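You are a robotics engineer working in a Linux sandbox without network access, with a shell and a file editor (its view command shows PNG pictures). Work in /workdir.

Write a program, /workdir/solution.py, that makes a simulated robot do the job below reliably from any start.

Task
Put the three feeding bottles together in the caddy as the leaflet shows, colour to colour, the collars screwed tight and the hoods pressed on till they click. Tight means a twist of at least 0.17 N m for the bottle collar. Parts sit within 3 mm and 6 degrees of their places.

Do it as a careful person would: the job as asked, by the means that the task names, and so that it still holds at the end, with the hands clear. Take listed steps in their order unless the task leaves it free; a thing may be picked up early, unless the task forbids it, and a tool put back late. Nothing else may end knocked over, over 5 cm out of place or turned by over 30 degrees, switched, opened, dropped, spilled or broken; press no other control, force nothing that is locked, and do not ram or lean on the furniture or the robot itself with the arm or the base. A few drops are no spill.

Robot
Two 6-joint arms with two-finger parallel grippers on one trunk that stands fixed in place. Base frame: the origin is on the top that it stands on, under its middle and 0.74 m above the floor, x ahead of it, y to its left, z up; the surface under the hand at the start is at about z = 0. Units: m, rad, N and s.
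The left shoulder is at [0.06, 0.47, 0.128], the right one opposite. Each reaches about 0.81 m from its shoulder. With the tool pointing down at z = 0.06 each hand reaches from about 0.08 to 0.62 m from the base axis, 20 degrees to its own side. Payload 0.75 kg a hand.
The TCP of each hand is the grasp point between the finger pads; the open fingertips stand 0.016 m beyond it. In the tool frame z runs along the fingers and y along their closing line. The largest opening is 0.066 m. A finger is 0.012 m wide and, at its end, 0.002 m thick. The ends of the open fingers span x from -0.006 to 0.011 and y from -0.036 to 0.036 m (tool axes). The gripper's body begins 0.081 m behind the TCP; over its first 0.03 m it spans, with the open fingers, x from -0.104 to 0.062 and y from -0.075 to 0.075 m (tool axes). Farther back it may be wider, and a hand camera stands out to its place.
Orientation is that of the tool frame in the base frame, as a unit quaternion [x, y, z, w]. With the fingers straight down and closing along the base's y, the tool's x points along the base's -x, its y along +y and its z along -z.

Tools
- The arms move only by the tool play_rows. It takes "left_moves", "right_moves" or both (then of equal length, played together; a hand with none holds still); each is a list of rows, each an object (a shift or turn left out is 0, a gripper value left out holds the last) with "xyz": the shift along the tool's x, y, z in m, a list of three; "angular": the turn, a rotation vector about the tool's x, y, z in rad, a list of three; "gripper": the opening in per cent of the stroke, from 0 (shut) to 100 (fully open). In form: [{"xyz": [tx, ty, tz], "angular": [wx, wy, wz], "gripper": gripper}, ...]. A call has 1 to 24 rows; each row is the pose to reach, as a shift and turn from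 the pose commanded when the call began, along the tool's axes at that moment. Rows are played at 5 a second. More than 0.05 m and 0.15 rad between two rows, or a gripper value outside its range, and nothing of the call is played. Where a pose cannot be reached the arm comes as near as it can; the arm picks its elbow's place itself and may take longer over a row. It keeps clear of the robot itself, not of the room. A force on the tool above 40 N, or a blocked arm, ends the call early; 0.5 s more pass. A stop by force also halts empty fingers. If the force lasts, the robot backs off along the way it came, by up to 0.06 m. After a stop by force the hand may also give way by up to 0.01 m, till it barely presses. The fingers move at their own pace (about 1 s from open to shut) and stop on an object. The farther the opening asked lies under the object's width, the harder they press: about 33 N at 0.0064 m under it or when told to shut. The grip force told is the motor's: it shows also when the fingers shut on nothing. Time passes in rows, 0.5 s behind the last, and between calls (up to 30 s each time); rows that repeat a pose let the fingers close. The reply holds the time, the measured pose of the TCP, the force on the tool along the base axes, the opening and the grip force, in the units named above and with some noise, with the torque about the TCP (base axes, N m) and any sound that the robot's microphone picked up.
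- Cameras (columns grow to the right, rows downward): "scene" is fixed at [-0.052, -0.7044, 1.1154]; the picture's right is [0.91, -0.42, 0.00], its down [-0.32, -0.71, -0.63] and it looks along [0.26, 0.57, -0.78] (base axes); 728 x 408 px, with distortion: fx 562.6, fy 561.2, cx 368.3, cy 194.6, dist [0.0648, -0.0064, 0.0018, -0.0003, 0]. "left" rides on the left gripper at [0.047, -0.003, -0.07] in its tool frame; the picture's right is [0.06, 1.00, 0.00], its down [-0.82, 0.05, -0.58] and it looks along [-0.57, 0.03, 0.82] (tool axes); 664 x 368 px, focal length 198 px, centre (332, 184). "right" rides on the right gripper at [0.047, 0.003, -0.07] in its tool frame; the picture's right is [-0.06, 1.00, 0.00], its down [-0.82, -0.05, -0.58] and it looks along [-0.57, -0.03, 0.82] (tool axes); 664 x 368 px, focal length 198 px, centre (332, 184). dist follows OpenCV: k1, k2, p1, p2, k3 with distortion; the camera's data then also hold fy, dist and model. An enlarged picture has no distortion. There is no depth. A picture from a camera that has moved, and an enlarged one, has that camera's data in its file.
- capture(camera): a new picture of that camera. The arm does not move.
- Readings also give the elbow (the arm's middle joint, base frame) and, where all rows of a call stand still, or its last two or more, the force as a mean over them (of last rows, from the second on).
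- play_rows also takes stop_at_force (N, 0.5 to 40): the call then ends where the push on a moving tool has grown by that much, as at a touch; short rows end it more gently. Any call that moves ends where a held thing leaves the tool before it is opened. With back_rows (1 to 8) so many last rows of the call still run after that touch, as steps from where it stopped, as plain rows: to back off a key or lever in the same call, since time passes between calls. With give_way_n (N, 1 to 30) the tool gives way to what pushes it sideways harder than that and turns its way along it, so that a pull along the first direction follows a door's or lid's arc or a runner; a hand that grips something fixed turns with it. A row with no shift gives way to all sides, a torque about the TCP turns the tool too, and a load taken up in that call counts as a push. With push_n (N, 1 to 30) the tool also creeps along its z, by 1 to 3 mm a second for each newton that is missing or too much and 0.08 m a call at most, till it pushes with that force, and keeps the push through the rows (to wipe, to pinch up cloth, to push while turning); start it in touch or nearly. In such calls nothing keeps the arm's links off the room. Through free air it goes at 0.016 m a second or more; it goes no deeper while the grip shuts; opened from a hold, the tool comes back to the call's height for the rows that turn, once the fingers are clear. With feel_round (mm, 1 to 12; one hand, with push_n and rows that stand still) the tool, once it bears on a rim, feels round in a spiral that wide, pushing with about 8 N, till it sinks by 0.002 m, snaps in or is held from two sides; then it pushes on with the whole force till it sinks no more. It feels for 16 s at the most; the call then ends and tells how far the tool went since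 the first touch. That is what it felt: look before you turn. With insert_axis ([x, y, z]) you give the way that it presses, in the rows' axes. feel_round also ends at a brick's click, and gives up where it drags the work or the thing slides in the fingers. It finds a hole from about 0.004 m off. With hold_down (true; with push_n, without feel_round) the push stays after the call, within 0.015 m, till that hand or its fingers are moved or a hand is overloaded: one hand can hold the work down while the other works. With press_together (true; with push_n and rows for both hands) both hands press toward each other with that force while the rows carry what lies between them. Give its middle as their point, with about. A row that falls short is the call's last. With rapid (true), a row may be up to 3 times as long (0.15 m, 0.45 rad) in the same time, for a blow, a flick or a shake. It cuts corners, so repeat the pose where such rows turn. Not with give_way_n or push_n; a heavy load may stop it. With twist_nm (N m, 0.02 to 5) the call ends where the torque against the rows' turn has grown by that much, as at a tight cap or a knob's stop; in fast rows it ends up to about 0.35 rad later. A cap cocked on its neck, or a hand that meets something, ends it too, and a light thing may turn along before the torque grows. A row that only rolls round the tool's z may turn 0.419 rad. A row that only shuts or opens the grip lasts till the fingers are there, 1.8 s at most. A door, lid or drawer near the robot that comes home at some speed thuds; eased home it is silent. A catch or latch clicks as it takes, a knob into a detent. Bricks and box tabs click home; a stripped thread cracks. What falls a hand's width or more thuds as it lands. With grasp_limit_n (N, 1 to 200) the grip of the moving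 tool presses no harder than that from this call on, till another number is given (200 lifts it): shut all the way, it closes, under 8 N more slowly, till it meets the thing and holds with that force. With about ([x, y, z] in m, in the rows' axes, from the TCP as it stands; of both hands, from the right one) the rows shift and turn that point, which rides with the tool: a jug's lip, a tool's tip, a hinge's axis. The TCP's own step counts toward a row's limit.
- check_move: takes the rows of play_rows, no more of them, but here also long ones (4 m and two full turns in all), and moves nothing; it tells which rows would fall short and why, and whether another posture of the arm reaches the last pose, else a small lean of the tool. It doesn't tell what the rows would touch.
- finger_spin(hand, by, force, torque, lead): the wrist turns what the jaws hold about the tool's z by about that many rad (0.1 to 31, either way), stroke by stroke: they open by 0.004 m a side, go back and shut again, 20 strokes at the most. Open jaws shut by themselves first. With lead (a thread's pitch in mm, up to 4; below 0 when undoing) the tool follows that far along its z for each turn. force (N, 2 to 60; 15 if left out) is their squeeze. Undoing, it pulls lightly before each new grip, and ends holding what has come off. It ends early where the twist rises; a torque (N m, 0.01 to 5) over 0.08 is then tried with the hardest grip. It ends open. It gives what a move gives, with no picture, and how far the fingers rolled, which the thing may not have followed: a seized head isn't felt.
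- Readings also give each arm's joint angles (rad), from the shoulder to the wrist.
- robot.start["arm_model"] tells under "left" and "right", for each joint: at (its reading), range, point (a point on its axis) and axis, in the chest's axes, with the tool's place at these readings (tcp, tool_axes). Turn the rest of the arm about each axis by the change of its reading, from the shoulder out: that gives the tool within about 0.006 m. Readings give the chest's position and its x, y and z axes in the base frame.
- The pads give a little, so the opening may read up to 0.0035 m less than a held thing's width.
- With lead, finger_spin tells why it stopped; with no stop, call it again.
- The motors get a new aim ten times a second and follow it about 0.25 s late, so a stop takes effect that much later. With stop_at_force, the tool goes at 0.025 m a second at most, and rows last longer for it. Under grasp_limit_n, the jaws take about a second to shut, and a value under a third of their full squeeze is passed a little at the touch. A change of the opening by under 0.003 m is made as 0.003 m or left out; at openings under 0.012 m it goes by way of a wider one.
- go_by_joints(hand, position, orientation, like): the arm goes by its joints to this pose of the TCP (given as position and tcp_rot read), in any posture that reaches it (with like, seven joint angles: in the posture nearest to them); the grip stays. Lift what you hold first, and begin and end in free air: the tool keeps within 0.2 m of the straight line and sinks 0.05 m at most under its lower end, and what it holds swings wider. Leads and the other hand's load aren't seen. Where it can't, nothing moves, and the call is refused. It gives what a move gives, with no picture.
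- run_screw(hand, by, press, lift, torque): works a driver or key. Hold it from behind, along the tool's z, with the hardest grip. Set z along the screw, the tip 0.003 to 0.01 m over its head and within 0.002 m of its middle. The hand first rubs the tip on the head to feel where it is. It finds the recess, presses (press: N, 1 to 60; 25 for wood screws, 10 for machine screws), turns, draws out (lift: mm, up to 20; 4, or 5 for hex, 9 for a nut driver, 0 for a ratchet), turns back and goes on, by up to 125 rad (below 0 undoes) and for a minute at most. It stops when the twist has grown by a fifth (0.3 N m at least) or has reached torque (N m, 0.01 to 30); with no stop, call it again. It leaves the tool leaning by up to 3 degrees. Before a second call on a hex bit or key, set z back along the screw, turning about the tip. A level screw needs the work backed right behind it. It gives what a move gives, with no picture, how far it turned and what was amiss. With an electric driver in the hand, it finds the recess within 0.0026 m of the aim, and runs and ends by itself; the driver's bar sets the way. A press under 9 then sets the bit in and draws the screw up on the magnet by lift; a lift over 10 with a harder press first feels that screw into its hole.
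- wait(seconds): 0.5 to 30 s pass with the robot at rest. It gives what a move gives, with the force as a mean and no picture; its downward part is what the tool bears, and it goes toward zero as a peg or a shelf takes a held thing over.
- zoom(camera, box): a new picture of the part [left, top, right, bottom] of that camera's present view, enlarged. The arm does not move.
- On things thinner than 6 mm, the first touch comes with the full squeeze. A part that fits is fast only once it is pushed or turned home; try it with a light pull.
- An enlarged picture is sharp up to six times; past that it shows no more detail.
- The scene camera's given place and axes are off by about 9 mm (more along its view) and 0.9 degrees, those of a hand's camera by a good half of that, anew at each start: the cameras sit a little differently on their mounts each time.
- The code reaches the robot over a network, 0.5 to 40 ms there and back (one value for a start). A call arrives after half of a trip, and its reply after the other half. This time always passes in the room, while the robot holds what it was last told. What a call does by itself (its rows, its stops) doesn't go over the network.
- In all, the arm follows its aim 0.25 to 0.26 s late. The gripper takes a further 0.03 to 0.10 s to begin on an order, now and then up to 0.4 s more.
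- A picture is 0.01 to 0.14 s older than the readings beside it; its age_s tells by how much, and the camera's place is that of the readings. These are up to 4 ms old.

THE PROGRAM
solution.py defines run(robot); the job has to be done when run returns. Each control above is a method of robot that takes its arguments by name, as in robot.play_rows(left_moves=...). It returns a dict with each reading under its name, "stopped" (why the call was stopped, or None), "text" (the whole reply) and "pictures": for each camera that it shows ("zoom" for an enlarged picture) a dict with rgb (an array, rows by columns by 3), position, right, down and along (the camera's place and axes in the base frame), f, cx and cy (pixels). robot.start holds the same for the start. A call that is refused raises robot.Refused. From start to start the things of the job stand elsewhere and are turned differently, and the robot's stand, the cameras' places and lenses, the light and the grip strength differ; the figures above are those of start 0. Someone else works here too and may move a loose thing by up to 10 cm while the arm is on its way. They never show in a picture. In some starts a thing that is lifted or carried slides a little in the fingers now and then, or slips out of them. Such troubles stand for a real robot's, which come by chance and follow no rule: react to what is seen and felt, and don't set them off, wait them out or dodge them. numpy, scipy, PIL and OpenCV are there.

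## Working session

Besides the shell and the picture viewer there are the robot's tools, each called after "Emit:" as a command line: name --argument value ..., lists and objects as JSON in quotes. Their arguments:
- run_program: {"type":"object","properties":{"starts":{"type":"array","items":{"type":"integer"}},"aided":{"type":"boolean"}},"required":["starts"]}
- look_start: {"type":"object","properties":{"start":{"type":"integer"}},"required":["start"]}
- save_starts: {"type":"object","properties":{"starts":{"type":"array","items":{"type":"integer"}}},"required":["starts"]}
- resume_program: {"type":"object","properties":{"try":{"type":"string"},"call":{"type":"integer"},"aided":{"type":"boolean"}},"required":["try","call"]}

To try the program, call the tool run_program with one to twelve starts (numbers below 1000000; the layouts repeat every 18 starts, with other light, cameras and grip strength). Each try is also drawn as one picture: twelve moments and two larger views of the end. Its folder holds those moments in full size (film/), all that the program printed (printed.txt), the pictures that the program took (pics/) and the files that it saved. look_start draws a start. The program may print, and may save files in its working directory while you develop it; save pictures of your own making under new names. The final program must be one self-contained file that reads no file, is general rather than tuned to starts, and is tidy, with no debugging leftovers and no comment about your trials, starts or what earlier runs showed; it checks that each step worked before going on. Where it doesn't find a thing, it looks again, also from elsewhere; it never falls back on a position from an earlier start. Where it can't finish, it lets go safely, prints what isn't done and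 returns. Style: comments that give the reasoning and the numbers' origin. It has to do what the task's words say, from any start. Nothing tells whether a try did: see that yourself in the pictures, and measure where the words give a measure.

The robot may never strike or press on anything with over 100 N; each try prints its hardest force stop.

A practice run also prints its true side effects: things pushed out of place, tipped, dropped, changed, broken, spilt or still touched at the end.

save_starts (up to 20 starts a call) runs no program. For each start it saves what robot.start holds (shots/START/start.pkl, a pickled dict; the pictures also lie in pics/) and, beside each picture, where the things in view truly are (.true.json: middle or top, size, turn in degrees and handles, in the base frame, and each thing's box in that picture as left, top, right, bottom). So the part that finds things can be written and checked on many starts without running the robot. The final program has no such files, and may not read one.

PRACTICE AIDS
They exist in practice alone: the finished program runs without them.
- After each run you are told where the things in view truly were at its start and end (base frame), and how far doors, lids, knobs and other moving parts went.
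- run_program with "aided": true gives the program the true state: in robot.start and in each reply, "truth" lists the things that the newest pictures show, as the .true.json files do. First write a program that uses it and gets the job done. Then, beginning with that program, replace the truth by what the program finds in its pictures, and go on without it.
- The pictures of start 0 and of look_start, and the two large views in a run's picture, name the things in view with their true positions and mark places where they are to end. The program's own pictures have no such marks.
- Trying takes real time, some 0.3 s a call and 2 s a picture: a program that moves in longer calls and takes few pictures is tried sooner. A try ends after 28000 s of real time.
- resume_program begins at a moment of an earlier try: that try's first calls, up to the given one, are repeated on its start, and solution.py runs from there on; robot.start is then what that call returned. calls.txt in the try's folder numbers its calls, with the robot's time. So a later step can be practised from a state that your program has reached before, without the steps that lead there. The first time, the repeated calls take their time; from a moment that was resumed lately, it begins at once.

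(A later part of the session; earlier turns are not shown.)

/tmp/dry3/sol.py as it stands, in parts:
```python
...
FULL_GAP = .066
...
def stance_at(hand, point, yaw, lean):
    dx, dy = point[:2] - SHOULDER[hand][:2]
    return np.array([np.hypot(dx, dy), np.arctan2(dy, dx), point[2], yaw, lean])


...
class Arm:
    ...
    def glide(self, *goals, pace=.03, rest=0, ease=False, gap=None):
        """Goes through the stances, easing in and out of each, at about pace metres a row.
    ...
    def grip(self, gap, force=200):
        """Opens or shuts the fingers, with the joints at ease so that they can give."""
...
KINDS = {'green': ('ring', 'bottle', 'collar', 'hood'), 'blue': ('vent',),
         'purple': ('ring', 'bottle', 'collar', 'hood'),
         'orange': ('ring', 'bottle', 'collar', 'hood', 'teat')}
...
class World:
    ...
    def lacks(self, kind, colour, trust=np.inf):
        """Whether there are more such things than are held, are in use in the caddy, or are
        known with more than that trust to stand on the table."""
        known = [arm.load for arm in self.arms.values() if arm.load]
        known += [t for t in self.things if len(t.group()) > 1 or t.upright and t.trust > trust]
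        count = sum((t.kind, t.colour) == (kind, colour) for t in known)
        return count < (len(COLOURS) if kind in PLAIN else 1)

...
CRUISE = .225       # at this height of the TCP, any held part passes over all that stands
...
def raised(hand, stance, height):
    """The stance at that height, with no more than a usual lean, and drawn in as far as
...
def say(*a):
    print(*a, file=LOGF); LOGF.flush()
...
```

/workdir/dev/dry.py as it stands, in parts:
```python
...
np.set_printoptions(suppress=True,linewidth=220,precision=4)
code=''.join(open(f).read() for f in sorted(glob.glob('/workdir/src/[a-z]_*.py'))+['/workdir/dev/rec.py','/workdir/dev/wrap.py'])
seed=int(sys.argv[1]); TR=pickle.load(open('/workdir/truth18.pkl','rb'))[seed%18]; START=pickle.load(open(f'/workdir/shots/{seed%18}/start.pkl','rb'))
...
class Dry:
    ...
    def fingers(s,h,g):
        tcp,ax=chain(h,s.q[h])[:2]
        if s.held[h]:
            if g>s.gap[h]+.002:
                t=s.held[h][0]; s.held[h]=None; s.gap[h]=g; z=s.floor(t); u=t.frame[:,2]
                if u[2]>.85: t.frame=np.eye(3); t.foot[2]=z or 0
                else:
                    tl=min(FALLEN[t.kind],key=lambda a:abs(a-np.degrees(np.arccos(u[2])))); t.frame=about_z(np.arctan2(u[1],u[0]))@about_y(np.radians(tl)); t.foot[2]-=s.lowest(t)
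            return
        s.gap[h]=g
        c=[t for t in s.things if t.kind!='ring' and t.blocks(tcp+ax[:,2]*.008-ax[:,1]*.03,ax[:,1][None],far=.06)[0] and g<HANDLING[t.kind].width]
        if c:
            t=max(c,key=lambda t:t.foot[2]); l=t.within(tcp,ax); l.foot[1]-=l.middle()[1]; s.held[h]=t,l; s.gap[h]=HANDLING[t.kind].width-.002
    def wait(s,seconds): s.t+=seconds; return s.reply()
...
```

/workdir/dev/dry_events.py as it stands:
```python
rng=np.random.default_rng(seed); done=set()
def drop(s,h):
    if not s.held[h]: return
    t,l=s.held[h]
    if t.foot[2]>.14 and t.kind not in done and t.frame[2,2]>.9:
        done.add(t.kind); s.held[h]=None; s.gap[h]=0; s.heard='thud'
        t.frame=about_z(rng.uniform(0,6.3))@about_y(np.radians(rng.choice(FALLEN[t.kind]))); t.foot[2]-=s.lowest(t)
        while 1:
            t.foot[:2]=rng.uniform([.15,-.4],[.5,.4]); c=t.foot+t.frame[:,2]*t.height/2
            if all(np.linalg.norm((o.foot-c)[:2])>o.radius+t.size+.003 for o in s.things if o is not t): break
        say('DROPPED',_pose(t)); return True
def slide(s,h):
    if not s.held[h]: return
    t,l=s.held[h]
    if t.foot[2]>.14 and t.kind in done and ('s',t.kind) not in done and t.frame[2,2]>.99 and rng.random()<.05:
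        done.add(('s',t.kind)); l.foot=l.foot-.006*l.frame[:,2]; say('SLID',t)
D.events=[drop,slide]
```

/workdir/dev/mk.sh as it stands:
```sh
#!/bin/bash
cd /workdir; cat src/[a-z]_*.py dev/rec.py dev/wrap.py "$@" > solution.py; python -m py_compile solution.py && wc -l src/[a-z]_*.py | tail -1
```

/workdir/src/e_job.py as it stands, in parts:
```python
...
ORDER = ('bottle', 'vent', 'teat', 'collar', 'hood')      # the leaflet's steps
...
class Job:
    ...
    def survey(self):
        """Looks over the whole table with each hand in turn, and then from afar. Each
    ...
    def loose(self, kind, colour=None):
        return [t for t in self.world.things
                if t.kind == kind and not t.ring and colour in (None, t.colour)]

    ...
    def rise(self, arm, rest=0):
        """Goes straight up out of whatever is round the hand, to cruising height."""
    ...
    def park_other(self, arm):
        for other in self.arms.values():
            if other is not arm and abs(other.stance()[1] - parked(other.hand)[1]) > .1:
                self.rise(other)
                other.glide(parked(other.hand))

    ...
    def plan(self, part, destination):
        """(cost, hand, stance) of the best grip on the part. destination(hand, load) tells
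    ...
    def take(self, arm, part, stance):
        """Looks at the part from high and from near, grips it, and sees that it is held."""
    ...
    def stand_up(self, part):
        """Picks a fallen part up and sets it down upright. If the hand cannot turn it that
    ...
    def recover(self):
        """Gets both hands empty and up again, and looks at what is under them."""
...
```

```bash
cd /workdir; cat /tmp/d3.txt | tail -5; grep "DROPPED\|SLID\|SNAG\|STAND_UP\|way_\|LOSE\|MOVE_ASIDE\|SET_DOWN\|Trace" /tmp/dry4/log.txt | cut -c1-160 | head -40; grep -A6 "SECURE" /tmp/dry4/log.txt | head -12 | cut -c1-200;  tail -3 /tmp/dry3/log.txt | cut -c1-200
```

```text
DROPPED purple bottle[533 114 26] tilt 90 head -20
#44 SNAG in put: the move was stopped: what it held left the tool
#45 t=56.1 LOSE left
#115 t=141.3 STAND_UP purple bottle[0.480 0.132 0.026]
  #115 way_across purple bottle[532 114 26] tilt 90 head -20 -> left [0.600 -0.642 0.037 0.299 0.200]
  #118 way_across purple bottle[570 100 26] tilt 90 head 160 -> left [0.615 -0.634 0.035 0.293 0.900]
#124 t=156.1 SET_DOWN left ['left']
  #125 way_down upright lean -0.67 -> [0.306 0.065 0.070 -1.000 -0.671] at [365 490 70]
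#137 SNAG in take: the purple bottle is not where it stood
#137 t=177.5 STAND_UP purple bottle[0.208 0.505 0.026]
  #137 way_across purple bottle[264 502 26] tilt 90 head -3 -> left [0.224 0.140 0.033 -0.187 -0.700]
  #140 way_across purple bottle[304 500 26] tilt 90 head 177 -> left [0.234 0.133 0.036 -0.184 0.600]
#146 t=190.5 SET_DOWN left ['left']
  #147 way_down upright lean -0.97 -> [0.306 0.065 0.067 -1.000 -0.971] at [365 490 67]
SLID purple bottle
#167 SNAG in look: the purple bottle has slid in the fingers
#168 t=224.5 SET_DOWN left ['left']
  #168 way_down upright lean 0.12 -> [0.306 0.065 0.074 0.000 0.120] at [365 490 74]
DROPPED vent[450 -187 17] tilt 76 head -30
#205 SNAG in put: the move was stopped: what it held left the tool
#206 t=273.1 LOSE left
#273 t=359.4 STAND_UP vent[0.436 -0.172 0.018]
  #273 way_across vent[448 -183 18] tilt 90 head -45 -> right [0.485 0.610 0.028 -1.390 -0.400]
  #277 way_across vent[450 -187 17] tilt 76 head -30 -> right [0.488 0.602 0.028 -1.123 -0.400]
#283 t=379.5 SET_DOWN right ['right']
  #284 way_down upright lean 0.93 -> [0.304 0.301 0.031 -1.000 0.926] at [350 -380 31]
SLID vent
#304 SNAG in look: the vent has slid in the fingers
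#305 t=412.3 SET_DOWN right ['right']
  #305 way_down upright lean 0.25 -> [0.304 0.301 0.034 0.000 0.250] at [350 -380 34]
DROPPED teat[322 336 11] tilt 113 head 103
#342 SNAG in put: the move was stopped: what it held left the tool
#343 t=469.2 LOSE left
#409 t=549.4 STAND_UP teat[0.324 0.319 0.018]
  #409 way_across teat[321 336 11] tilt 113 head 101 -> left [0.292 -0.471 0.022 -0.908 0.900]
  #412 way_across teat[321 335 11] tilt 113 head 103 -> left [0.293 -0.471 0.022 -0.870 0.900]
#418 t=563.4 SET_DOWN left ['left']
  #419 way_down upright lean -1.07 -> [0.305 0.016 0.026 -1.000 -0.804] at [365 475 26]
DROPPED purple collar[417 367 25] tilt 111 head -132
#454 SNAG in put: the move was stopped: what it held left the tool
#528 t=715.5 SECURE green ring[0.304 0.248 0.000]
  #531 look z=0.225 seen 3/18 | ring | bottle UNSEEN | vent UNSEEN | teat UNSEEN | collar FALLEN purple collar[416 366 25] tilt 111 head -131
  #533 grip 200 p [302.5 249.0 143.0] gap 0.026000000000000002 F [0, 0, 0] M [0, 0, 0.08]
  #534 grip 0.066 p [302.5 249.0 143.0] gap 0.066 F [0, 0, 0] M [0, 0, 0.08]
#534 SNAG in secure: the fingers did not get the green collar
  #536 look z=0.225 seen 3/18 | ring | bottle UNSEEN | vent UNSEEN | teat UNSEEN | collar FALLEN purple collar[416 366 25] tilt 111 head -131
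#536 t=727.3 SECURE green ring[0.304 0.248 0.000]
  #538 look z=0.225 seen 3/18 | ring | bottle UNSEEN | vent UNSEEN | teat UNSEEN | collar FALLEN purple collar[416 366 25] tilt 111 head -131
  #540 grip 200 p [302.5 249.0 143.0] gap 0.026000000000000002 F [0, 0, 0] M [0, 0, 0.08]
  #541 grip 0.066 p [302.5 249.0 143.0] gap 0.066 F [0, 0, 0] M [0, 0, 0.08]
#541 SNAG in secure: the fingers did not get the green collar
  #543 look z=0.225 seen 3/18 | ring | bottle UNSEEN | vent UNSEEN | teat UNSEEN | collar FALLEN purple collar[416 366 25] tilt 111 head -131
#854 SNAG in secure: the fingers did not get the purple collar
  #856 look z=0.225 seen 11/18 | ring | bottle UNSEEN | vent UNSEEN | teat UNSEEN | collar
#856 t=1162.9 SECURE purple ring[0.332 0.024 0.000]
```

```bash
cd /workdir; pkill -f dry.py; sed -i 's/t=max(c,key=lambda t:t.foot\[2\]); l=t.within/t=max(c,key=lambda t:(t.radius,t.foot[2])); l=t.within/' dev/dry.py
cat > dev/drill.py <<'E'

# ---- development drill: drops parts on purpose and stands them up again ----
def _truth_of(rec,kind,before):
    return [t for t in rec.last.get('truth',[]) if t['name'].split()[-1]==kind and t['tilt']>10]
def _drill(s):
    rec=s.robot; rng=np.random.default_rng(int(abs(rec.start['left_position'][0]*1e7+rec.start['right_joint angles'][1]*1e5))%100000)
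    s.survey()
    kinds=list(rng.permutation(ORDER))+list(rng.choice(['bottle','hood','collar'],2,replace=False))
    for kind in kinds:
        try:
            parts=[t for t in s.loose(kind) if t.upright]
            if not parts: continue
            part=parts[rng.integers(len(parts))]
            cost,hand,stance=s.plan(part,lambda h,l:(0,))
            if stance is None: continue
            arm=s.arms[hand]; s.take(arm,part,stance); s.rise(arm)
            rings=s.loose('ring'); goal=(rings[rng.integers(len(rings))].foot+part.foot)/2+np.r_[rng.uniform(-.05,.05,2),0]
            st=raised(hand,stance_at(hand,goal,stance[3],stance[4]),CRUISE); s.park_other(arm)
            a=arm.stance(); arm.glide((a+st)/2)
            say(f'#{rec.n} DRILL drop {part}')
            try: arm.glide(st,gap=FULL_GAP,pace=.02)
            except Snag: pass
            arm.grip(0)
        except Snag as e: say('drill snag',e)
        for go in range(6):
            try:
                s.recover()
                fallen=[t for t in s.world.things if not t.upright]
                if not fallen:
                    miss=[(k,c) for c in KINDS for k in KINDS[c] if s.world.lacks(k,c,0)]
                    if miss and go<2: say('DRILL missing',miss); s.survey(); continue
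                    say(f'#{rec.n} DRILL result {kind} after {go} goes; missing {miss}'); break
                s.stand_up(fallen[0])
            except (Snag,rec.Refused) as e: say('drill snag',e)
        else: say(f'#{rec.n} DRILL result {kind} FAILED')
        if rec.clock>900: break
    s.recover()
Job.assemble=_drill
E
(timeout 500 python dev/dry.py 3 x > /tmp/d3.txt 2>&1 &); timeout 500 python dev/dry.py 4 x > /tmp/d4.txt 2>&1; sleep 25; tail -n 12 /tmp/d3.txt /tmp/d4.txt | cut -c1-220
```

```text
==> /tmp/d3.txt <==
trying again: the fingers did not get the purple collar
trying again: the fingers did not get the purple collar
trying again: the fingers did not get the purple collar
trying again: the fingers did not get the purple collar
trying again: the fingers did not get the purple collar
not done on the green bottle: collar, hood
not done on the orange bottle: collar, hood
not done on the purple bottle: collar, hood
t 1200 calls 603 pics 271 cpu 305
green ring ['green bottle[-1.  1.  5.]', 'teat[ -1.   1. 124.]', 'vent[-1.  1. 97.]', 'green collar[ -1.   1. 109.]']
orange ring ['vent[-1.  1. 97.]', 'orange bottle[-1.  1.  5.]', 'teat[ -1.   1. 124.]', 'orange collar[ -1.   1. 109.]']
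purple ring ['purple bottle[-1.  1.  5.]', 'vent[-1.  1. 97.]', 'teat[ -1.   1. 124.]', 'purple collar[ -1.   1. 109.]']

==> /tmp/d4.txt <==
trying again: the fingers did not get the purple collar
trying again: the fingers did not get the purple collar
trying again: the fingers did not get the purple collar
trying again: the fingers did not get the purple collar
trying again: the fingers did not get the purple collar
not done on the green bottle: collar, hood
not done on the orange bottle: collar, hood
not done on the purple bottle: collar, hood
t 1101 calls 556 pics 260 cpu 280
green ring ['green bottle[-1.  1.  5.]', 'vent[-2.  1. 97.]', 'teat[ -1.   1. 124.]', 'green collar[ -2.   1. 109.]']
orange ring ['vent[-1.  1. 97.]', 'teat[ -1.   1. 124.]', 'orange bottle[-1.  1.  5.]', 'orange collar[ -1.   1. 109.]']
purple ring ['teat[ -0.   0. 124.]', 'purple bottle[-1.  1.  5.]', 'vent[-0.  0. 97.]', 'purple collar[ -0.   0. 109.]']
```

```bash
cd /workdir; pkill -f dry.py; sed -i 's/tcp+ax\[:,2\]\*.008-ax/tcp+ax[:,2]*.012-ax/' dev/dry.py
sed "s#+\['/workdir/dev/rec.py','/workdir/dev/wrap.py'\]#+['/workdir/dev/rec.py','/workdir/dev/wrap.py','/workdir/dev/drill.py']#" dev/dry.py > dev/dry_drill.py
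(timeout 500 python dev/dry_drill.py 3 > /tmp/d3.txt 2>&1 &); timeout 500 python dev/dry.py 4 x > /tmp/d4.txt 2>&1; sleep 5; tail -n 12 /tmp/d3.txt /tmp/d4.txt | cut -c1-220; grep "DRILL\|drill" /tmp/dry3/log.txt | head -20; grep "DROPPED\|SLID\|SNAG\|STAND_UP\|way_\|LOSE\|MOVE_ASIDE\|SET_DOWN\|Trace" /tmp/dry4/log.txt | cut -c1-160 | tail -n +37 | head -40
```

```text
==> /tmp/d3.txt <==

==> /tmp/d4.txt <==
trying again: the move was stopped: what it held left the tool
trying again: the move was stopped: what it held left the tool
trying again: the green collar has slid in the fingers
trying again: the move was stopped: what it held left the tool
trying again: the green hood has slid in the fingers
trying again: the purple hood is not where it stood
trying again: the purple hood is not where it lay
trying again: the purple hood is not where it lay
t 1343 calls 665 pics 268 cpu 289
green ring ['green bottle[-1.  1.  5.]', 'vent[-2.  1. 97.]', 'teat[ -2.   1. 124.]', 'green collar[ -5.   6. 105.]', 'green hood[-13.  13.   0.]']
orange ring ['vent[-1.  1. 97.]', 'teat[ -1.   1. 124.]', 'orange bottle[-1.  1.  5.]', 'orange collar[ -4.   6. 105.]', 'orange hood[ -9.  12. 120.]']
purple ring ['teat[ -0.   0. 124.]', 'purple bottle[-1.  1.  5.]', 'vent[-0.  0. 97.]', 'purple collar[ -2.   6. 105.]', 'purple hood[ -6.  13. 120.]']
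#44 DRILL drop green collar
#80 DRILL result collar after 0 goes; missing []
#89 DRILL drop vent
DRILL missing [('teat', 'orange')]
DRILL missing [('teat', 'orange')]
#185 DRILL result vent after 2 goes; missing [('teat', 'orange')]
#194 DRILL drop orange hood
drill snag the purple collar is not where it lay
DRILL missing [('collar', 'purple'), ('teat', 'orange')]
#267 DRILL result hood after 2 goes; missing [('teat', 'orange')]
#276 DRILL drop teat
DRILL missing [('teat', 'orange')]
DRILL missing [('teat', 'orange')]
#374 DRILL result teat after 2 goes; missing [('teat', 'orange')]
#383 DRILL drop green bottle
DRILL missing [('teat', 'orange')]
DRILL missing [('teat', 'orange')]
#479 DRILL result bottle after 2 goes; missing [('teat', 'orange')]
#489 DRILL drop green hood
DRILL missing [('teat', 'orange')]
#418 t=563.4 SET_DOWN left ['left']
  #419 way_down upright lean -1.07 -> [0.305 0.016 0.026 -1.000 -0.804] at [365 475 26]
DROPPED purple collar[417 367 25] tilt 111 head -132
#454 SNAG in put: the move was stopped: what it held left the tool
#455 t=614.4 LOSE right
SLID green collar
#500 SNAG in look: the green collar has slid in the fingers
#501 t=681.2 SET_DOWN left ['left']
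  #501 way_down upright lean 0.50 -> [0.306 0.065 0.022 -0.400 0.500] at [365 490 22]
#567 t=768.6 MOVE_ASIDE orange collar[0.558 -0.112 0.000] inf
#575 t=781.7 SET_DOWN right ('left', 'right')
  #576 way_down upright lean 0.25 -> [0.416 1.340 0.021 0.000 0.250] at [155 -65 21]
#645 t=884.3 STAND_UP purple collar[0.424 0.375 0.030]
  #645 way_across purple collar[416 366 25] tilt 111 head -132 -> left [0.371 -0.285 0.037 1.125 0.500]
  #648 way_across purple collar[417 367 25] tilt 111 head -132 -> left [0.371 -0.282 0.037 1.128 0.500]
#654 t=897.9 SET_DOWN left ['left']
  #655 way_down upright lean -1.44 -> [0.305 0.016 0.028 -1.000 -0.821] at [365 475 28]
#666 t=917.1 STAND_UP purple collar[0.363 0.478 0.026]
  #666 way_across purple collar[356 489 26] tilt 90 head 124 -> left [0.293 0.082 0.033 2.080 -0.700]
  #670 way_across purple collar[356 489 26] tilt 90 head 123 -> left [0.293 0.083 0.033 2.072 -0.700]
#676 t=938.0 SET_DOWN left ['left']
  #677 way_down upright lean 0.87 -> [0.305 0.016 0.022 -1.000 0.871] at [365 475 22]
DROPPED purple hood[311 325 25] tilt 91 head -115
#753 SNAG in put: the move was stopped: what it held left the tool
#754 t=1053.3 LOSE right
SLID green hood
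#799 SNAG in look: the green hood has slid in the fingers
#800 t=1116.9 SET_DOWN left ['left']
  #800 way_down upright lean 0.50 -> [0.305 0.016 0.024 -0.400 0.500] at [365 475 24]
#831 t=1156.6 MOVE_ASIDE orange hood[0.483 -0.285 0.000] inf
#839 t=1168.3 SET_DOWN right ('left', 'right')
  #840 way_down upright lean 0.25 -> [0.428 1.383 0.023 0.000 0.250] at [140 -50 23]
#873 t=1221.3 STAND_UP purple hood[0.321 0.346 0.025]
  #873 way_across purple hood[310 325 25] tilt 91 head -116 -> left [0.289 -0.471 0.036 -1.548 0.600]
  #876 way_across purple hood[310 324 25] tilt 91 head -116 -> left [0.289 -0.471 0.036 -1.546 0.600]
#882 t=1235.7 SET_DOWN left ['left']
  #883 way_down upright lean 2.19 -> [0.305 0.016 0.040 -1.000 1.163] at [365 475 40]
#895 SNAG in take: the purple hood is not where it stood
#895 t=1255.7 STAND_UP purple hood[0.364 0.476 0.025]
  #895 way_across purple hood[378 456 25] tilt 91 head -56 -> left [0.316 -0.036 0.032 -0.946 -0.700]
```

```bash
cd /workdir; pkill -f dry_drill; dev/mk.sh dev/drill.py
```

```text
 1673 total
```

Emit:
run_program --starts '[30,31,32,33,34,35,36,37]' --aided true

```text
start 30: the program ran to its end; ended at 805 s after 388 calls; force stops 0; side effects: none; picture: runs/020_start30/film.png
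truly, at the start (base frame, m): bottle caddy middle [0.352, 0.119, 0.017], turned -90.0 degrees; vented feeding bottle middle [0.232, 0.1, 0.056], turned 160.0 degrees; bottle vent middle [0.386, 0.327, 0.016], turned -6.0 degrees; bottle teat middle [0.539, 0.267, 0.019], turned 146.0 degrees; vented feeding bottle middle [0.486, 0.542, 0.056], turned 123.0 degrees; bottle vent middle [0.444, 0.448, 0.016], turned -6.0 degrees; bottle teat middle [0.557, -0.221, 0.019], turned -131.0 degrees; vented feeding bottle middle [0.458, 0.227, 0.056], turned -174.0 degrees; bottle vent middle [0.38, 0.391, 0.016], turned -150.0 degrees; bottle teat middle [0.515, 0.009, 0.019], turned 126.0 degrees; bottle collar middle [0.279, -0.26, 0.013], turned -141.0 degrees; bottle hood middle [0.525, -0.063, 0.025], turned -99.0 degrees; bottle collar middle [0.469, 0.089, 0.013], turned 151.0 degrees; bottle hood middle [0.64, -0.331, 0.025], turned 138.0 degrees; bottle collar middle [0.483, -0.156, 0.013], turned -78.0 degrees; bottle hood middle [0.232, -0.077, 0.025], turned 140.0 degrees
truly, at the end (base frame, m): bottle caddy middle [0.352, 0.119, 0.017], turned -90.0 degrees; vented feeding bottle middle [0.167, 0.199, 0.056], turned 133.0 degrees; bottle vent middle [0.386, 0.327, 0.016], turned -6.0 degrees; bottle teat middle [0.573, 0.137, 0.011], turned -146.0 degrees; vented feeding bottle middle [0.486, 0.542, 0.056], turned 123.0 degrees; bottle vent middle [0.418, 0.358, 0.016], turned -9.0 degrees; bottle teat middle [0.557, -0.221, 0.019], turned -131.0 degrees; vented feeding bottle middle [0.458, 0.227, 0.056], turned -174.0 degrees; bottle vent middle [0.38, 0.391, 0.016], turned -150.0 degrees; bottle teat middle [0.515, 0.009, 0.019], turned 126.0 degrees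; bottle collar middle [0.298, -0.15, 0.013], turned -134.0 degrees; bottle hood middle [0.44, -0.04, 0.025], turned -94.0 degrees; bottle collar middle [0.137, 0.013, 0.013], turned 127.0 degrees; bottle hood middle [0.64, -0.331, 0.025], turned 138.0 degrees; bottle collar middle [0.483, -0.156, 0.013], turned -78.0 degrees; bottle hood middle [0.264, -0.063, 0.025], turned 140.0 degrees

start 31: the program ran to its end; ended at 1162 s after 524 calls; force stops 0; side effects: none; picture: runs/020_start31/film.png
truly, at the start (base frame, m): bottle caddy middle [0.229, 0.026, 0.017], turned 1.0 degrees; vented feeding bottle middle [0.34, 0.246, 0.056], turned 175.0 degrees; bottle vent middle [0.248, 0.247, 0.016], turned 69.0 degrees; bottle teat middle [0.456, 0.25, 0.019], turned 19.0 degrees; vented feeding bottle middle [0.483, 0.071, 0.056], turned -173.0 degrees; bottle vent middle [0.289, 0.484, 0.016], turned -21.0 degrees; bottle teat middle [0.254, -0.132, 0.019], turned -50.0 degrees; vented feeding bottle middle [0.131, 0.196, 0.056], turned 155.0 degrees; bottle vent middle [0.446, 0.351, 0.016], turned 5.0 degrees; bottle teat middle [0.448, -0.134, 0.019], turned -3.0 degrees; bottle collar middle [0.393, -0.315, 0.013], turned 52.0 degrees; bottle hood middle [0.436, -0.01, 0.025], turned 88.0 degrees; bottle collar middle [0.389, -0.224, 0.013], turned 101.0 degrees; bottle hood middle [0.287, -0.383, 0.025], turned 91.0 degrees; bottle collar middle [0.267, -0.22, 0.013], turned 83.0 degrees; bottle hood middle [0.457, -0.423, 0.025], turned -137.0 degrees
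truly, at the end (base frame, m): bottle caddy middle [0.229, 0.026, 0.017], turned 1.0 degrees; vented feeding bottle middle [0.34, 0.246, 0.056], turned 175.0 degrees; bottle vent middle [0.248, 0.247, 0.016], turned 69.0 degrees; bottle teat middle [0.456, 0.25, 0.019], turned 19.0 degrees; vented feeding bottle middle [0.139, -0.145, 0.056], turned 176.0 degrees; bottle vent middle [0.366, 0.495, 0.016], turned -46.0 degrees; bottle teat middle [0.254, -0.132, 0.019], turned -50.0 degrees; vented feeding bottle middle [0.131, 0.196, 0.056], turned 155.0 degrees; bottle vent middle [0.446, 0.351, 0.016], turned 5.0 degrees; bottle teat middle [0.394, -0.087, 0.019], turned -1.0 degrees; bottle collar middle [0.326, -0.234, 0.013], turned 69.0 degrees; bottle hood middle [0.36, -0.483, 0.025], turned -97.0 degrees; bottle collar middle [0.389, -0.224, 0.013], turned 101.0 degrees; bottle hood middle [0.287, -0.383, 0.025], turned 91.0 degrees; bottle collar middle [0.258, -0.213, 0.013], turned 84.0 degrees; bottle hood middle [0.274, -0.275, 0.023], turned -139.0 degrees

start 32: the program ran to its end; ended at 798 s after 411 calls; force stops 0; side effects: none; picture: runs/020_start32/film.png
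truly, at the start (base frame, m): bottle caddy middle [0.226, -0.017, 0.017], turned -107.0 degrees; vented feeding bottle middle [0.431, 0.529, 0.056], turned -80.0 degrees; bottle vent middle [0.514, 0.172, 0.016], turned 40.0 degrees; bottle teat middle [0.427, 0.321, 0.019], turned 109.0 degrees; vented feeding bottle middle [0.38, 0.219, 0.056], turned 58.0 degrees; bottle vent middle [0.488, 0.414, 0.016], turned 96.0 degrees; bottle teat middle [0.511, -0.047, 0.019], turned 24.0 degrees; vented feeding bottle middle [0.364, 0.007, 0.056], turned 5.0 degrees; bottle vent middle [0.288, 0.193, 0.016], turned 102.0 degrees; bottle teat middle [0.31, -0.226, 0.019], turned 31.0 degrees; bottle collar middle [0.524, -0.186, 0.013], turned -101.0 degrees; bottle hood middle [0.205, -0.246, 0.025], turned 23.0 degrees; bottle collar middle [0.362, 0.131, 0.013], turned 81.0 degrees; bottle hood middle [0.367, -0.42, 0.025], turned 29.0 degrees; bottle collar middle [0.418, -0.182, 0.013], turned -52.0 degrees; bottle hood middle [0.484, -0.36, 0.025], turned 2.0 degrees
truly, at the end (base frame, m): bottle caddy middle [0.226, -0.017, 0.017], turned -107.0 degrees; vented feeding bottle middle [0.412, 0.326, 0.056], turned -111.0 degrees; bottle vent middle [0.514, 0.172, 0.016], turned 40.0 degrees; bottle teat middle [0.349, 0.391, 0.019], turned 119.0 degrees; vented feeding bottle middle [0.38, 0.218, 0.056], turned 58.0 degrees; bottle vent middle [0.423, 0.499, 0.016], turned -62.0 degrees; bottle teat middle [0.511, -0.047, 0.019], turned 24.0 degrees; vented feeding bottle middle [0.35, 0.048, 0.056], turned 7.0 degrees; bottle vent middle [0.288, 0.193, 0.016], turned 102.0 degrees; bottle teat middle [0.31, -0.226, 0.019], turned 31.0 degrees; bottle collar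 middle [0.428, 0.032, 0.013], turned -57.0 degrees; bottle hood middle [0.221, -0.167, 0.028], turned 23.0 degrees; bottle collar middle [0.362, 0.131, 0.013], turned 81.0 degrees; bottle hood middle [0.367, -0.42, 0.025], turned 29.0 degrees; bottle collar middle [0.409, -0.165, 0.013], turned -59.0 degrees; bottle hood middle [0.484, -0.36, 0.025], turned 2.0 degrees

start 33: the program ran to its end; ended at 738 s after 376 calls; force stops 0; side effects: none; picture: runs/020_start33/film.png
truly, at the start (base frame, m): bottle caddy middle [0.353, 0.063, 0.017], turned -96.0 degrees; vented feeding bottle middle [0.473, 0.301, 0.056], turned 107.0 degrees; bottle vent middle [0.194, 0.213, 0.016], turned 155.0 degrees; bottle teat middle [0.218, -0.037, 0.019], turned -128.0 degrees; vented feeding bottle middle [0.256, 0.299, 0.056], turned 54.0 degrees; bottle vent middle [0.482, 0.38, 0.016], turned -118.0 degrees; bottle teat middle [0.362, 0.258, 0.019], turned -67.0 degrees; vented feeding bottle middle [0.229, 0.48, 0.056], turned 112.0 degrees; bottle vent middle [0.345, 0.535, 0.016], turned 33.0 degrees; bottle teat middle [0.459, 0.202, 0.019], turned -150.0 degrees; bottle collar middle [0.417, -0.211, 0.013], turned -119.0 degrees; bottle hood middle [0.567, -0.203, 0.025], turned 146.0 degrees; bottle collar middle [0.228, 0.075, 0.013], turned 122.0 degrees; bottle hood middle [0.354, -0.423, 0.025], turned 81.0 degrees; bottle collar middle [0.47, -0.007, 0.013], turned 121.0 degrees; bottle hood middle [0.151, -0.273, 0.025], turned -112.0 degrees
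truly, at the end (base frame, m): bottle caddy middle [0.353, 0.063, 0.017], turned -96.0 degrees; vented feeding bottle middle [0.473, 0.301, 0.056], turned 107.0 degrees; bottle vent middle [0.194, 0.213, 0.016], turned 155.0 degrees; bottle teat middle [0.218, -0.037, 0.019], turned -128.0 degrees; vented feeding bottle middle [0.256, 0.299, 0.056], turned 54.0 degrees; bottle vent middle [0.453, 0.342, 0.016], turned 80.0 degrees; bottle teat middle [0.362, 0.257, 0.019], turned -68.0 degrees; vented feeding bottle middle [0.281, 0.409, 0.056], turned 88.0 degrees; bottle vent middle [0.345, 0.535, 0.016], turned 33.0 degrees; bottle teat middle [0.521, 0.497, 0.019], turned -160.0 degrees; bottle collar middle [0.392, -0.166, 0.013], turned -116.0 degrees; bottle hood middle [0.567, -0.203, 0.025], turned 146.0 degrees; bottle collar middle [0.228, 0.075, 0.013], turned 122.0 degrees; bottle hood middle [0.359, -0.287, 0.025], turned 103.0 degrees; bottle collar middle [0.464, -0.03, 0.013], turned 125.0 degrees; bottle hood middle [0.216, -0.223, 0.025], turned -119.0 degrees

start 34: the program ran to its end; ended at 983 s after 444 calls; force stops 0; side effects: none; picture: runs/020_start34/film.png
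truly, at the start (base frame, m): bottle caddy middle [0.243, 0.094, 0.017], turned 142.0 degrees; vented feeding bottle middle [0.28, 0.394, 0.056], turned 147.0 degrees; bottle vent middle [0.481, 0.226, 0.016], turned -23.0 degrees; bottle teat middle [0.539, 0.107, 0.019], turned -103.0 degrees; vented feeding bottle middle [0.248, 0.305, 0.056], turned 2.0 degrees; bottle vent middle [0.571, 0.352, 0.016], turned 89.0 degrees; bottle teat middle [0.465, 0.103, 0.019], turned -29.0 degrees; vented feeding bottle middle [0.37, 0.287, 0.056], turned -122.0 degrees; bottle vent middle [0.473, 0.396, 0.016], turned -123.0 degrees; bottle teat middle [0.308, -0.162, 0.019], turned -170.0 degrees; bottle collar middle [0.435, -0.346, 0.013], turned 77.0 degrees; bottle hood middle [0.228, -0.251, 0.025], turned -153.0 degrees; bottle collar middle [0.441, 0.0, 0.013], turned -102.0 degrees; bottle hood middle [0.557, 0.012, 0.025], turned 178.0 degrees; bottle collar middle [0.598, -0.179, 0.013], turned 51.0 degrees; bottle hood middle [0.542, -0.423, 0.025], turned -4.0 degrees
truly, at the end (base frame, m): bottle caddy middle [0.243, 0.094, 0.017], turned 142.0 degrees; vented feeding bottle middle [0.37, 0.464, 0.056], turned 79.0 degrees; bottle vent middle [0.481, 0.226, 0.016], turned -23.0 degrees; bottle teat middle [0.539, 0.107, 0.019], turned -103.0 degrees; vented feeding bottle middle [0.247, 0.302, 0.056], turned 2.0 degrees; bottle vent middle [0.568, 0.276, 0.016], turned 87.0 degrees; bottle teat middle [0.465, 0.103, 0.019], turned -29.0 degrees; vented feeding bottle middle [0.37, 0.287, 0.056], turned -122.0 degrees; bottle vent middle [0.473, 0.396, 0.016], turned -123.0 degrees; bottle teat middle [0.308, -0.162, 0.019], turned -170.0 degrees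; bottle collar middle [0.435, -0.346, 0.013], turned 77.0 degrees; bottle hood middle [0.228, -0.251, 0.025], turned -153.0 degrees; bottle collar middle [0.335, -0.423, 0.013], turned -11.0 degrees; bottle hood middle [0.557, 0.012, 0.025], turned 178.0 degrees; bottle collar middle [0.598, -0.179, 0.013], turned 51.0 degrees; bottle hood middle [0.496, -0.302, 0.025], turned 7.0 degrees

start 35: the program ran to its end; ended at 936 s after 393 calls; force stops 0; side effects: none; picture: runs/020_start35/film.png
truly, at the start (base frame, m): bottle caddy middle [0.319, 0.044, 0.017], turned -89.0 degrees; vented feeding bottle middle [0.254, 0.399, 0.056], turned -29.0 degrees; bottle teat middle [0.417, -0.044, 0.019], turned 161.0 degrees; vented feeding bottle middle [0.295, 0.28, 0.056], turned -90.0 degrees; bottle vent middle [0.22, 0.208, 0.016], turned 125.0 degrees; bottle teat middle [0.468, 0.105, 0.019], turned 4.0 degrees; vented feeding bottle middle [0.545, 0.184, 0.056], turned 74.0 degrees; bottle vent middle [0.425, 0.186, 0.016], turned -9.0 degrees; bottle teat middle [0.179, 0.052, 0.019], turned -143.0 degrees; bottle collar middle [0.376, -0.173, 0.013], turned -71.0 degrees; bottle hood middle [0.548, -0.125, 0.025], turned 22.0 degrees; bottle collar middle [0.214, -0.186, 0.013], turned 88.0 degrees; bottle hood middle [0.596, -0.284, 0.025], turned -90.0 degrees; bottle collar middle [0.427, 0.034, 0.013], turned -16.0 degrees; bottle hood middle [0.541, 0.028, 0.025], turned 56.0 degrees; bottle leaflet middle [0.709, 0.081, 0.133], turned -89.0 degrees
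truly, at the end (base frame, m): bottle caddy middle [0.319, 0.044, 0.017], turned -89.0 degrees; vented feeding bottle middle [0.299, 0.341, 0.056], turned -48.0 degrees; bottle vent middle [0.466, 0.314, 0.016], turned 106.0 degrees; bottle teat middle [0.139, -0.066, 0.019], turned -171.0 degrees; vented feeding bottle middle [0.295, 0.28, 0.056], turned -90.0 degrees; bottle vent middle [0.215, 0.205, 0.016], turned 125.0 degrees; bottle teat middle [0.334, -0.354, 0.019], turned -78.0 degrees; vented feeding bottle middle [0.462, 0.031, 0.026], turned -157.0 degrees; bottle vent middle [0.371, 0.464, 0.016], turned 88.0 degrees; bottle teat middle [0.179, 0.052, 0.019], turned -143.0 degrees; bottle collar middle [0.35, -0.121, 0.016], turned -60.0 degrees; bottle hood middle [0.548, -0.125, 0.025], turned 22.0 degrees; bottle collar middle [0.214, -0.186, 0.013], turned 88.0 degrees; bottle hood middle [0.596, -0.284, 0.025], turned -90.0 degrees; bottle collar middle [0.41, 0.027, 0.013], turned -17.0 degrees; bottle hood middle [0.557, 0.048, 0.023], turned -179.0 degrees

start 36: the program ran to its end; ended at 823 s after 423 calls; force stops 0; side effects: none; picture: runs/020_start36/film.png
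truly, at the start (base frame, m): bottle caddy middle [0.355, 0.124, 0.017], turned -91.0 degrees; vented feeding bottle middle [0.299, 0.473, 0.056], turned 53.0 degrees; bottle vent middle [0.303, 0.569, 0.016], turned -146.0 degrees; bottle teat middle [0.259, 0.317, 0.019], turned 61.0 degrees; vented feeding bottle middle [0.132, 0.209, 0.056], turned -174.0 degrees; bottle vent middle [0.533, 0.414, 0.016], turned 44.0 degrees; bottle teat middle [0.45, 0.142, 0.019], turned 94.0 degrees; vented feeding bottle middle [0.233, 0.213, 0.056], turned 45.0 degrees; bottle vent middle [0.475, 0.33, 0.016], turned 27.0 degrees; bottle teat middle [0.441, -0.225, 0.019], turned -172.0 degrees; bottle collar middle [0.23, 0.004, 0.013], turned 131.0 degrees; bottle hood middle [0.529, 0.072, 0.025], turned -20.0 degrees; bottle collar middle [0.535, -0.15, 0.013], turned 141.0 degrees; bottle hood middle [0.341, -0.204, 0.025], turned 63.0 degrees; bottle collar middle [0.511, -0.242, 0.013], turned 114.0 degrees; bottle hood middle [0.356, -0.328, 0.025], turned -66.0 degrees
truly, at the end (base frame, m): bottle caddy middle [0.355, 0.124, 0.017], turned -91.0 degrees; vented feeding bottle middle [0.33, 0.374, 0.056], turned 83.0 degrees; bottle vent middle [0.303, 0.569, 0.016], turned -146.0 degrees; bottle teat middle [0.285, 0.282, 0.019], turned 47.0 degrees; vented feeding bottle middle [0.132, 0.209, 0.056], turned -174.0 degrees; bottle vent middle [0.408, 0.482, 0.016], turned 160.0 degrees; bottle teat middle [0.45, 0.142, 0.019], turned 94.0 degrees; vented feeding bottle middle [0.233, 0.213, 0.056], turned 45.0 degrees; bottle vent middle [0.475, 0.329, 0.016], turned 27.0 degrees; bottle teat middle [0.441, -0.225, 0.019], turned -172.0 degrees; bottle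 collar middle [0.268, 0.033, 0.013], turned 131.0 degrees; bottle hood middle [0.529, 0.072, 0.025], turned -20.0 degrees; bottle collar middle [0.487, -0.089, 0.013], turned 141.0 degrees; bottle hood middle [0.356, -0.122, 0.025], turned 69.0 degrees; bottle collar middle [0.511, -0.242, 0.013], turned 114.0 degrees; bottle hood middle [0.389, -0.202, 0.025], turned -54.0 degrees

start 37: the program crashed; ended at 328 s after 155 calls; force stops 0; side effects: none; picture: runs/020_start37/film.png
truly, at the start (base frame, m): bottle caddy middle [0.321, 0.029, 0.017], turned -98.0 degrees; vented feeding bottle middle [0.557, 0.274, 0.056], turned 179.0 degrees; bottle vent middle [0.454, 0.395, 0.016], turned 130.0 degrees; bottle teat middle [0.45, 0.043, 0.019], turned 149.0 degrees; vented feeding bottle middle [0.201, 0.272, 0.056], turned -23.0 degrees; bottle vent middle [0.128, 0.343, 0.016], turned 91.0 degrees; bottle teat middle [0.225, -0.216, 0.019], turned -6.0 degrees; vented feeding bottle middle [0.146, 0.061, 0.056], turned 89.0 degrees; bottle vent middle [0.401, 0.221, 0.016], turned -44.0 degrees; bottle teat middle [0.213, -0.141, 0.019], turned 18.0 degrees; bottle collar middle [0.129, -0.246, 0.013], turned 33.0 degrees; bottle hood middle [0.366, -0.172, 0.025], turned 62.0 degrees; bottle collar middle [0.471, -0.091, 0.013], turned -153.0 degrees; bottle hood middle [0.48, -0.373, 0.025], turned -2.0 degrees; bottle collar middle [0.454, -0.262, 0.013], turned 93.0 degrees; bottle hood middle [0.311, -0.328, 0.025], turned 121.0 degrees
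truly, at the end (base frame, m): bottle caddy middle [0.321, 0.029, 0.017], turned -98.0 degrees; vented feeding bottle middle [0.557, 0.274, 0.056], turned 179.0 degrees; bottle vent middle [0.454, 0.395, 0.016], turned 130.0 degrees; bottle teat middle [0.45, 0.043, 0.019], turned 149.0 degrees; vented feeding bottle middle [0.201, 0.272, 0.056], turned -23.0 degrees; bottle vent middle [0.128, 0.343, 0.016], turned 91.0 degrees; bottle teat middle [0.196, -0.067, 0.019], turned -9.0 degrees; vented feeding bottle middle [0.146, 0.061, 0.056], turned 89.0 degrees; bottle vent middle [0.401, 0.221, 0.016], turned -44.0 degrees; bottle teat middle [0.213, -0.141, 0.019], turned 18.0 degrees; bottle collar middle [0.129, -0.246, 0.013], turned 33.0 degrees; bottle hood middle [0.356, -0.473, 0.025], turned -4.0 degrees; bottle collar middle [0.471, -0.091, 0.013], turned -153.0 degrees; bottle hood middle [0.48, -0.373, 0.025], turned -2.0 degrees; bottle collar middle [0.454, -0.263, 0.013], turned 93.0 degrees; bottle hood middle [0.311, -0.328, 0.025], turned 121.0 degrees
Traceback (most recent call last):
  File "solution.py", line 1777, in run
    try: _run(rec)
         ~~~~^^^^^
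  File "solution.py", line 1673, in run
    Job(robot).assemble()
    ~~~~~~~~~~~~~~~~~~~^^
  File "solution.py", line 1795, in _drill
    arm=s.arms[hand]; s.take(arm,part,stance); s.rise(arm)
                      ~~~~~~^^^^^^^^^^^^^^^^^
  File "solution.py", line 1726, in g
    try: r=f(s,*a,**k)
           ~^^^^^^^^^^
  File "solution.py", line 1347, in take
    self.close_on(arm, part, stance)
    ~~~~~~~~~~~~~^^^^^^^^^^^^^^^^^^^
  File "solution.py", line 1362, in close_on
    arm.grip(0, rule.force)
    ~~~~~~~~^^^^^^^^^^^^^^^
  File "solution.py", line 1726, in g
    try: r=f(s,*a,**k)
           ~^^^^^^^^^^
  File "solution.py", line 274, in grip
    self.send(rows, (tcp, tool), grasp_limit_n=force)
    ~~~~~~~~~^^^^^^^^^^^^^^^^^^^^^^^^^^^^^^^^^^^^^^^^
  File "solution.py", line 167, in send
    reply = self.robot.play_rows(**{self.hand + '_moves': rows}, **options)
  File "solution.py", line 1690, in call
    try: r = getattr(s.r, name)(**k)
             ~~~~~~~~~~~~~~~~~~^^^^^
Refused: row 1 steps farther than a row can; nothing moved
```

```bash
cd /workdir; tail -32 runs/020_start37/log.txt | head -14 | cut -c1-220; for d in runs/020_start*; do echo "== ${d##*/}"; grep "DRILL\|drill\|tipped\|STAND_UP\|MOVE_ASIDE" $d/log.txt | cut -c1-120 | sed 's/DRILL //; s/WATCH //; s/; missing \[\]//; s/t=[0-9.]* //' | paste -sd'|' | cut -c1-1700; done
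```

```text
    ~~~~~~~~~~~~~~~~~~~^^
  File "solution.py", line 1795, in _drill
    arm=s.arms[hand]; s.take(arm,part,stance); s.rise(arm)
                      ~~~~~~^^^^^^^^^^^^^^^^^
  File "solution.py", line 1726, in g
    try: r=f(s,*a,**k)
           ~^^^^^^^^^^
  File "solution.py", line 1347, in take
    self.close_on(arm, part, stance)
    ~~~~~~~~~~~~~^^^^^^^^^^^^^^^^^^^
  File "solution.py", line 1362, in close_on
    arm.grip(0, rule.force)
    ~~~~~~~~^^^^^^^^^^^^^^^
  File "solution.py", line 1726, in g
== 020_start30
#45 drop green hood|#81 STAND_UP teat[0.837 -0.316 0.018]|drill snag there is no way to the fallen teat|#81 result hood after 1 goes|#90 drop green collar|#126 result collar after 0 goes|#135 drop vent|#169 result vent after 0 goes|#180 drop teat|#184 tipped teat [0.573, 0.137, 0.011] tilt 112 yaw -146.0|#214 STAND_UP teat[0.636 0.121 0.018]|drill snag there is no way to the fallen teat|#214 STAND_UP teat[0.594 0.126 0.018]|#214 MOVE_ASIDE orange collar[0.472 0.080 0.000]|#233 STAND_UP teat[0.668 -0.026 0.018]|drill snag there is no way to the fallen teat|#233 STAND_UP teat[0.595 0.126 0.018]|drill snag there is no way to the fallen teat|#233 result teat after 4 goes; missing [('teat', 'orange')]|#242 drop green bottle|#276 STAND_UP teat[0.718 0.215 0.018]|drill snag there is no way to the fallen teat|#276 STAND_UP teat[0.665 0.241 0.018]|drill snag there is no way to the fallen teat|#276 STAND_UP teat[0.595 0.125 0.018]|drill snag there is no way to the fallen teat|#276 result bottle after 3 goes; missing [('teat', 'orange')]|#286 drop purple hood|#321 STAND_UP teat[0.723 0.293 0.018]|drill snag there is no way to the fallen teat|#321 STAND_UP teat[0.594 0.124 0.018]|drill snag there is no way to the fallen teat|#321 result hood after 2 goes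; missing [('teat', 'orange')]|#331 drop green bottle|#335 tipped bottle [0.236, 0.044, 0.026] tilt 90 yaw 154.0|#365 STAND_UP green bottle[0.262 0.089 0.026]|#387 tipped bottle [0.167, 0.199, 0.056] tilt 180 yaw 133.0|#388 STAND_UP teat[0.668 -0.027 0.018]|drill snag there is no way to the fallen teat|#388 STAND_UP teat[0.595 0.125 0.018]|drill snag there is no way to the fallen teat|#388 result bottle after 3 goes; missing [('teat',
== 020_start31
#45 drop purple hood|#49 tipped hood [0.287, -0.273, 0.024] tilt 99 yaw -174.0|#80 STAND_UP purple hood[0.288 -0.293 0.025]|drill snag the purple hood is not where it lay|#86 STAND_UP purple hood[0.287 -0.295 0.027]|drill snag the purple hood is not where it lay|#91 STAND_UP purple hood[0.287 -0.295 0.027]|drill snag the purple hood is not where it lay|#96 STAND_UP purple hood[0.287 -0.295 0.027]|drill snag the purple hood is not where it lay|#101 STAND_UP purple hood[0.288 -0.295 0.027]|drill snag the purple hood is not where it lay|#106 STAND_UP purple hood[0.287 -0.295 0.027]|drill snag the purple hood is not where it lay|#109 result hood FAILED|#120 drop vent|#154 STAND_UP purple hood[0.288 -0.294 0.025]|drill snag the purple hood is not where it lay|#160 STAND_UP purple hood[0.287 -0.296 0.027]|drill snag the purple hood is not where it lay|#165 STAND_UP purple hood[0.287 -0.296 0.027]|drill snag the purple hood is not where it lay|#170 STAND_UP purple hood[0.287 -0.296 0.027]|drill snag the purple hood is not where it lay|#175 STAND_UP purple hood[0.287 -0.296 0.027]|drill snag the purple hood is not where it lay|#180 STAND_UP purple hood[0.287 -0.296 0.027]|drill snag the purple hood is not where it lay|#183 result vent FAILED|#195 drop orange bottle|#229 STAND_UP purple hood[0.289 -0.294 0.025]|drill snag the purple hood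 is not where it lay|#235 STAND_UP purple hood[0.287 -0.295 0.027]|drill snag the purple hood is not where it lay|#240 STAND_UP purple hood[0.287 -0.295 0.027]|drill snag the purple hood is not where it lay|#245 STAND_UP purple hood[0.287 -0.295 0.027]|drill snag the purple hood is not where it lay|#250 STAND_UP purple hood[0.287 -0.295 0.027]|dril
== 020_start32
#44 drop green hood|#79 STAND_UP teat[0.047 -0.641 0.018]|drill snag the teat is not where it lay|#84 result hood after 1 goes|#95 drop green collar|#130 result collar after 0 goes|#139 drop vent|#143 tipped vent [0.554, 0.252, 0.016] tilt 180 yaw 14.0|#173 STAND_UP vent[0.557 0.249 0.031]|#182 tipped vent [0.556, 0.251, 0.016] tilt 180 yaw 14.0|#193 tipped vent [0.491, 0.416, 0.017] tilt 76 yaw -40.0|#194 result vent after 1 goes|#203 drop teat|#207 tipped teat [0.413, 0.28, 0.011] tilt 112 yaw 152.0|#237 STAND_UP teat[0.696 -0.124 0.018]|drill snag there is no way to the fallen teat|#237 STAND_UP teat[0.402 0.267 0.018]|#259 result teat after 2 goes|#268 drop purple bottle|#302 result bottle after 0 goes|#312 drop green bottle|#346 STAND_UP vent[0.501 0.426 0.018]|#366 result bottle after 1 goes|#376 drop purple collar|#411 result collar after 0 goes
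== 020_start33
#43 drop purple bottle|#77 result bottle after 0 goes|#87 drop teat|#91 tipped teat [0.409, 0.222, 0.011] tilt 112 yaw -151.0|#121 STAND_UP teat[0.753 0.318 0.018]|drill snag there is no way to the fallen teat|#121 STAND_UP teat[0.666 0.339 0.018]|drill snag there is no way to the fallen teat|#121 STAND_UP teat[0.581 0.299 0.018]|drill snag the teat is not where it lay|#127 STAND_UP teat[0.407 0.234 0.018]|#147 result teat after 4 goes|#159 drop purple collar|#195 result collar after 0 goes|#204 drop purple hood|#239 result hood after 0 goes|#249 drop vent|#283 result vent after 0 goes|#292 drop green collar|#327 STAND_UP green collar[0.556 -0.215 0.030]|drill snag the green collar is not where it lay|#332 result collar after 1 goes|#341 drop orange hood|#376 result hood after 0 goes
== 020_start34
#44 drop green bottle|#48 tipped bottle [0.287, 0.48, 0.026] tilt 90 yaw 167.0|#78 STAND_UP green bottle[0.269 0.426 0.026]|#98 tipped bottle [0.37, 0.464, 0.056] tilt 180 yaw 79.0|#99 result bottle after 1 goes|drill snag the vent is not where it stood|#105 result vent after 0 goes|#114 drop orange collar|#118 tipped collar [0.431, 0.028, 0.013] tilt 180 yaw -116.0|#148 STAND_UP orange hood[0.415 0.043 0.044]|drill snag the orange hood is not where it lay|#154 STAND_UP orange collar[0.427 0.028 0.026]|#178 tipped collar [0.34, -0.424, 0.013] tilt 180 yaw 108.0|#179 STAND_UP orange collar[0.337 -0.424 0.026]|#201 STAND_UP orange collar[0.335 -0.420 0.026]|#220 tipped collar [0.328, -0.415, 0.013] tilt 180 yaw -100.0|#221 STAND_UP orange collar[0.325 -0.414 0.026]|#230 tipped collar [0.33, -0.414, 0.013] tilt 180 yaw -99.0|#243 STAND_UP orange collar[0.329 -0.422 0.026]|#268 result collar FAILED|#269 tipped collar [0.337, -0.413, 0.013] tilt 180 yaw -140.0|#278 drop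 purple hood|#313 STAND_UP orange collar[0.331 -0.395 0.030]|#335 STAND_UP orange collar[0.335 -0.423 0.026]|#355 STAND_UP orange collar[0.339 -0.409 0.026]|#375 STAND_UP orange collar[0.333 -0.423 0.026]|#398 STAND_UP orange collar[0.341 -0.410 0.026]|#421 STAND_UP orange collar[0.336 -0.406 0.026]|#442 result hood FAILED
== 020_start35
#43 drop purple bottle|#47 tipped bottle [0.463, 0.031, 0.025] tilt 91 yaw -156.0|#77 STAND_UP purple bottle[0.444 0.085 0.026]|#77 MOVE_ASIDE purple collar[0.413 0.031 0.000]|#77 MOVE_ASIDE teat[0.420 -0.041 0.000]|#98 STAND_UP purple bottle[0.442 0.084 0.026]|#98 MOVE_ASIDE purple collar[0.413 0.030 0.000]|#98 MOVE_ASIDE purple hood[0.552 0.021 0.000]|#98 MOVE_ASIDE teat[0.467 0.110 0.000]|#119 STAND_UP purple bottle[0.442 0.087 0.026]|#119 MOVE_ASIDE purple collar[0.413 0.030 0.000]|#119 MOVE_ASIDE purple hood[0.552 0.021 0.000]|drill snag there is no way to the fallen purple bottle|#119 result bottle after 3 goes; missing [('bottle', 'purple')]|#128 drop vent|#132 tipped vent [0.187, 0.118, 0.017] tilt 76 yaw -13.0|#162 STAND_UP vent[0.187 0.119 0.031]|#186 STAND_UP purple bottle[0.442 0.084 0.026]|#186 MOVE_ASIDE purple collar[0.412 0.030 0.000]|#186 MOVE_ASIDE purple hood[0.552 0.021 0.000]|drill snag there is no way to the fallen purple bottle|#186 result vent after 2 goes; missing [('bottle', 'purple')]|#195 drop purple hood|#199 tipped bottle [0.462, 0.031, 0.026] tilt 90 yaw -157.0|#199 tipped hood [0.557, 0.048, 0.023] tilt 100 yaw -179.0|#229 STAND_UP purple hood[0.570 0.030 0.027]|drill snag there is no way to the fallen purple hood|#229 STAND_UP purple bottle[0.441 0.084 0.026]|#229 MOVE_ASIDE purple collar[0.412 0.030 0.000]|drill snag there is no way to the fallen purple bottle|#229 result hood after 2 goes; missing [('bottle',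 'purple'), ('hood', 'purple')]|#239 drop teat|#243 tipped teat [0.258, -0.025, 0.012] tilt 121 yaw -103.0|#275 STAND_UP teat[0.696 0.066 0.018]|drill snag there is no way to the fallen teat|#275 STAND_UP teat[0.277 -0.018 0.018]|#29
== 020_start36
#46 drop teat|#80 result teat after 0 goes|#89 drop green bottle|#93 tipped bottle [0.233, 0.384, 0.026] tilt 90 yaw 116.0|#123 STAND_UP green bottle[0.287 0.407 0.026]|#134 tipped bottle [0.232, 0.387, 0.026] tilt 90 yaw 118.0|#146 tipped bottle [0.33, 0.374, 0.056] tilt 180 yaw 83.0|#147 result bottle after 1 goes|#156 drop vent|#160 tipped vent [0.599, 0.411, 0.017] tilt 76 yaw 146.0|#190 STAND_UP vent[0.610 0.423 0.013]|drill snag there is no way to the fallen vent|missing [('vent', 'blue')]|#221 STAND_UP vent[0.608 0.424 0.013]|#242 result vent after 3 goes; missing [('bottle', 'green')]|#252 drop orange hood|#288 result hood after 0 goes|#297 drop orange collar|#333 result collar after 0 goes|#344 drop green collar|#378 result collar after 0 goes|#387 drop purple hood|#423 result hood after 0 goes
== 020_start37
#43 drop green hood|#47 tipped hood [0.45, -0.203, 0.024] tilt 99 yaw 54.0|#79 STAND_UP green hood[0.472 -0.211 0.025]|#99 result hood after 1 goes|#111 drop teat|#147 result teat after 0 goes|  File "solution.py", line 1795, in _drill
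```

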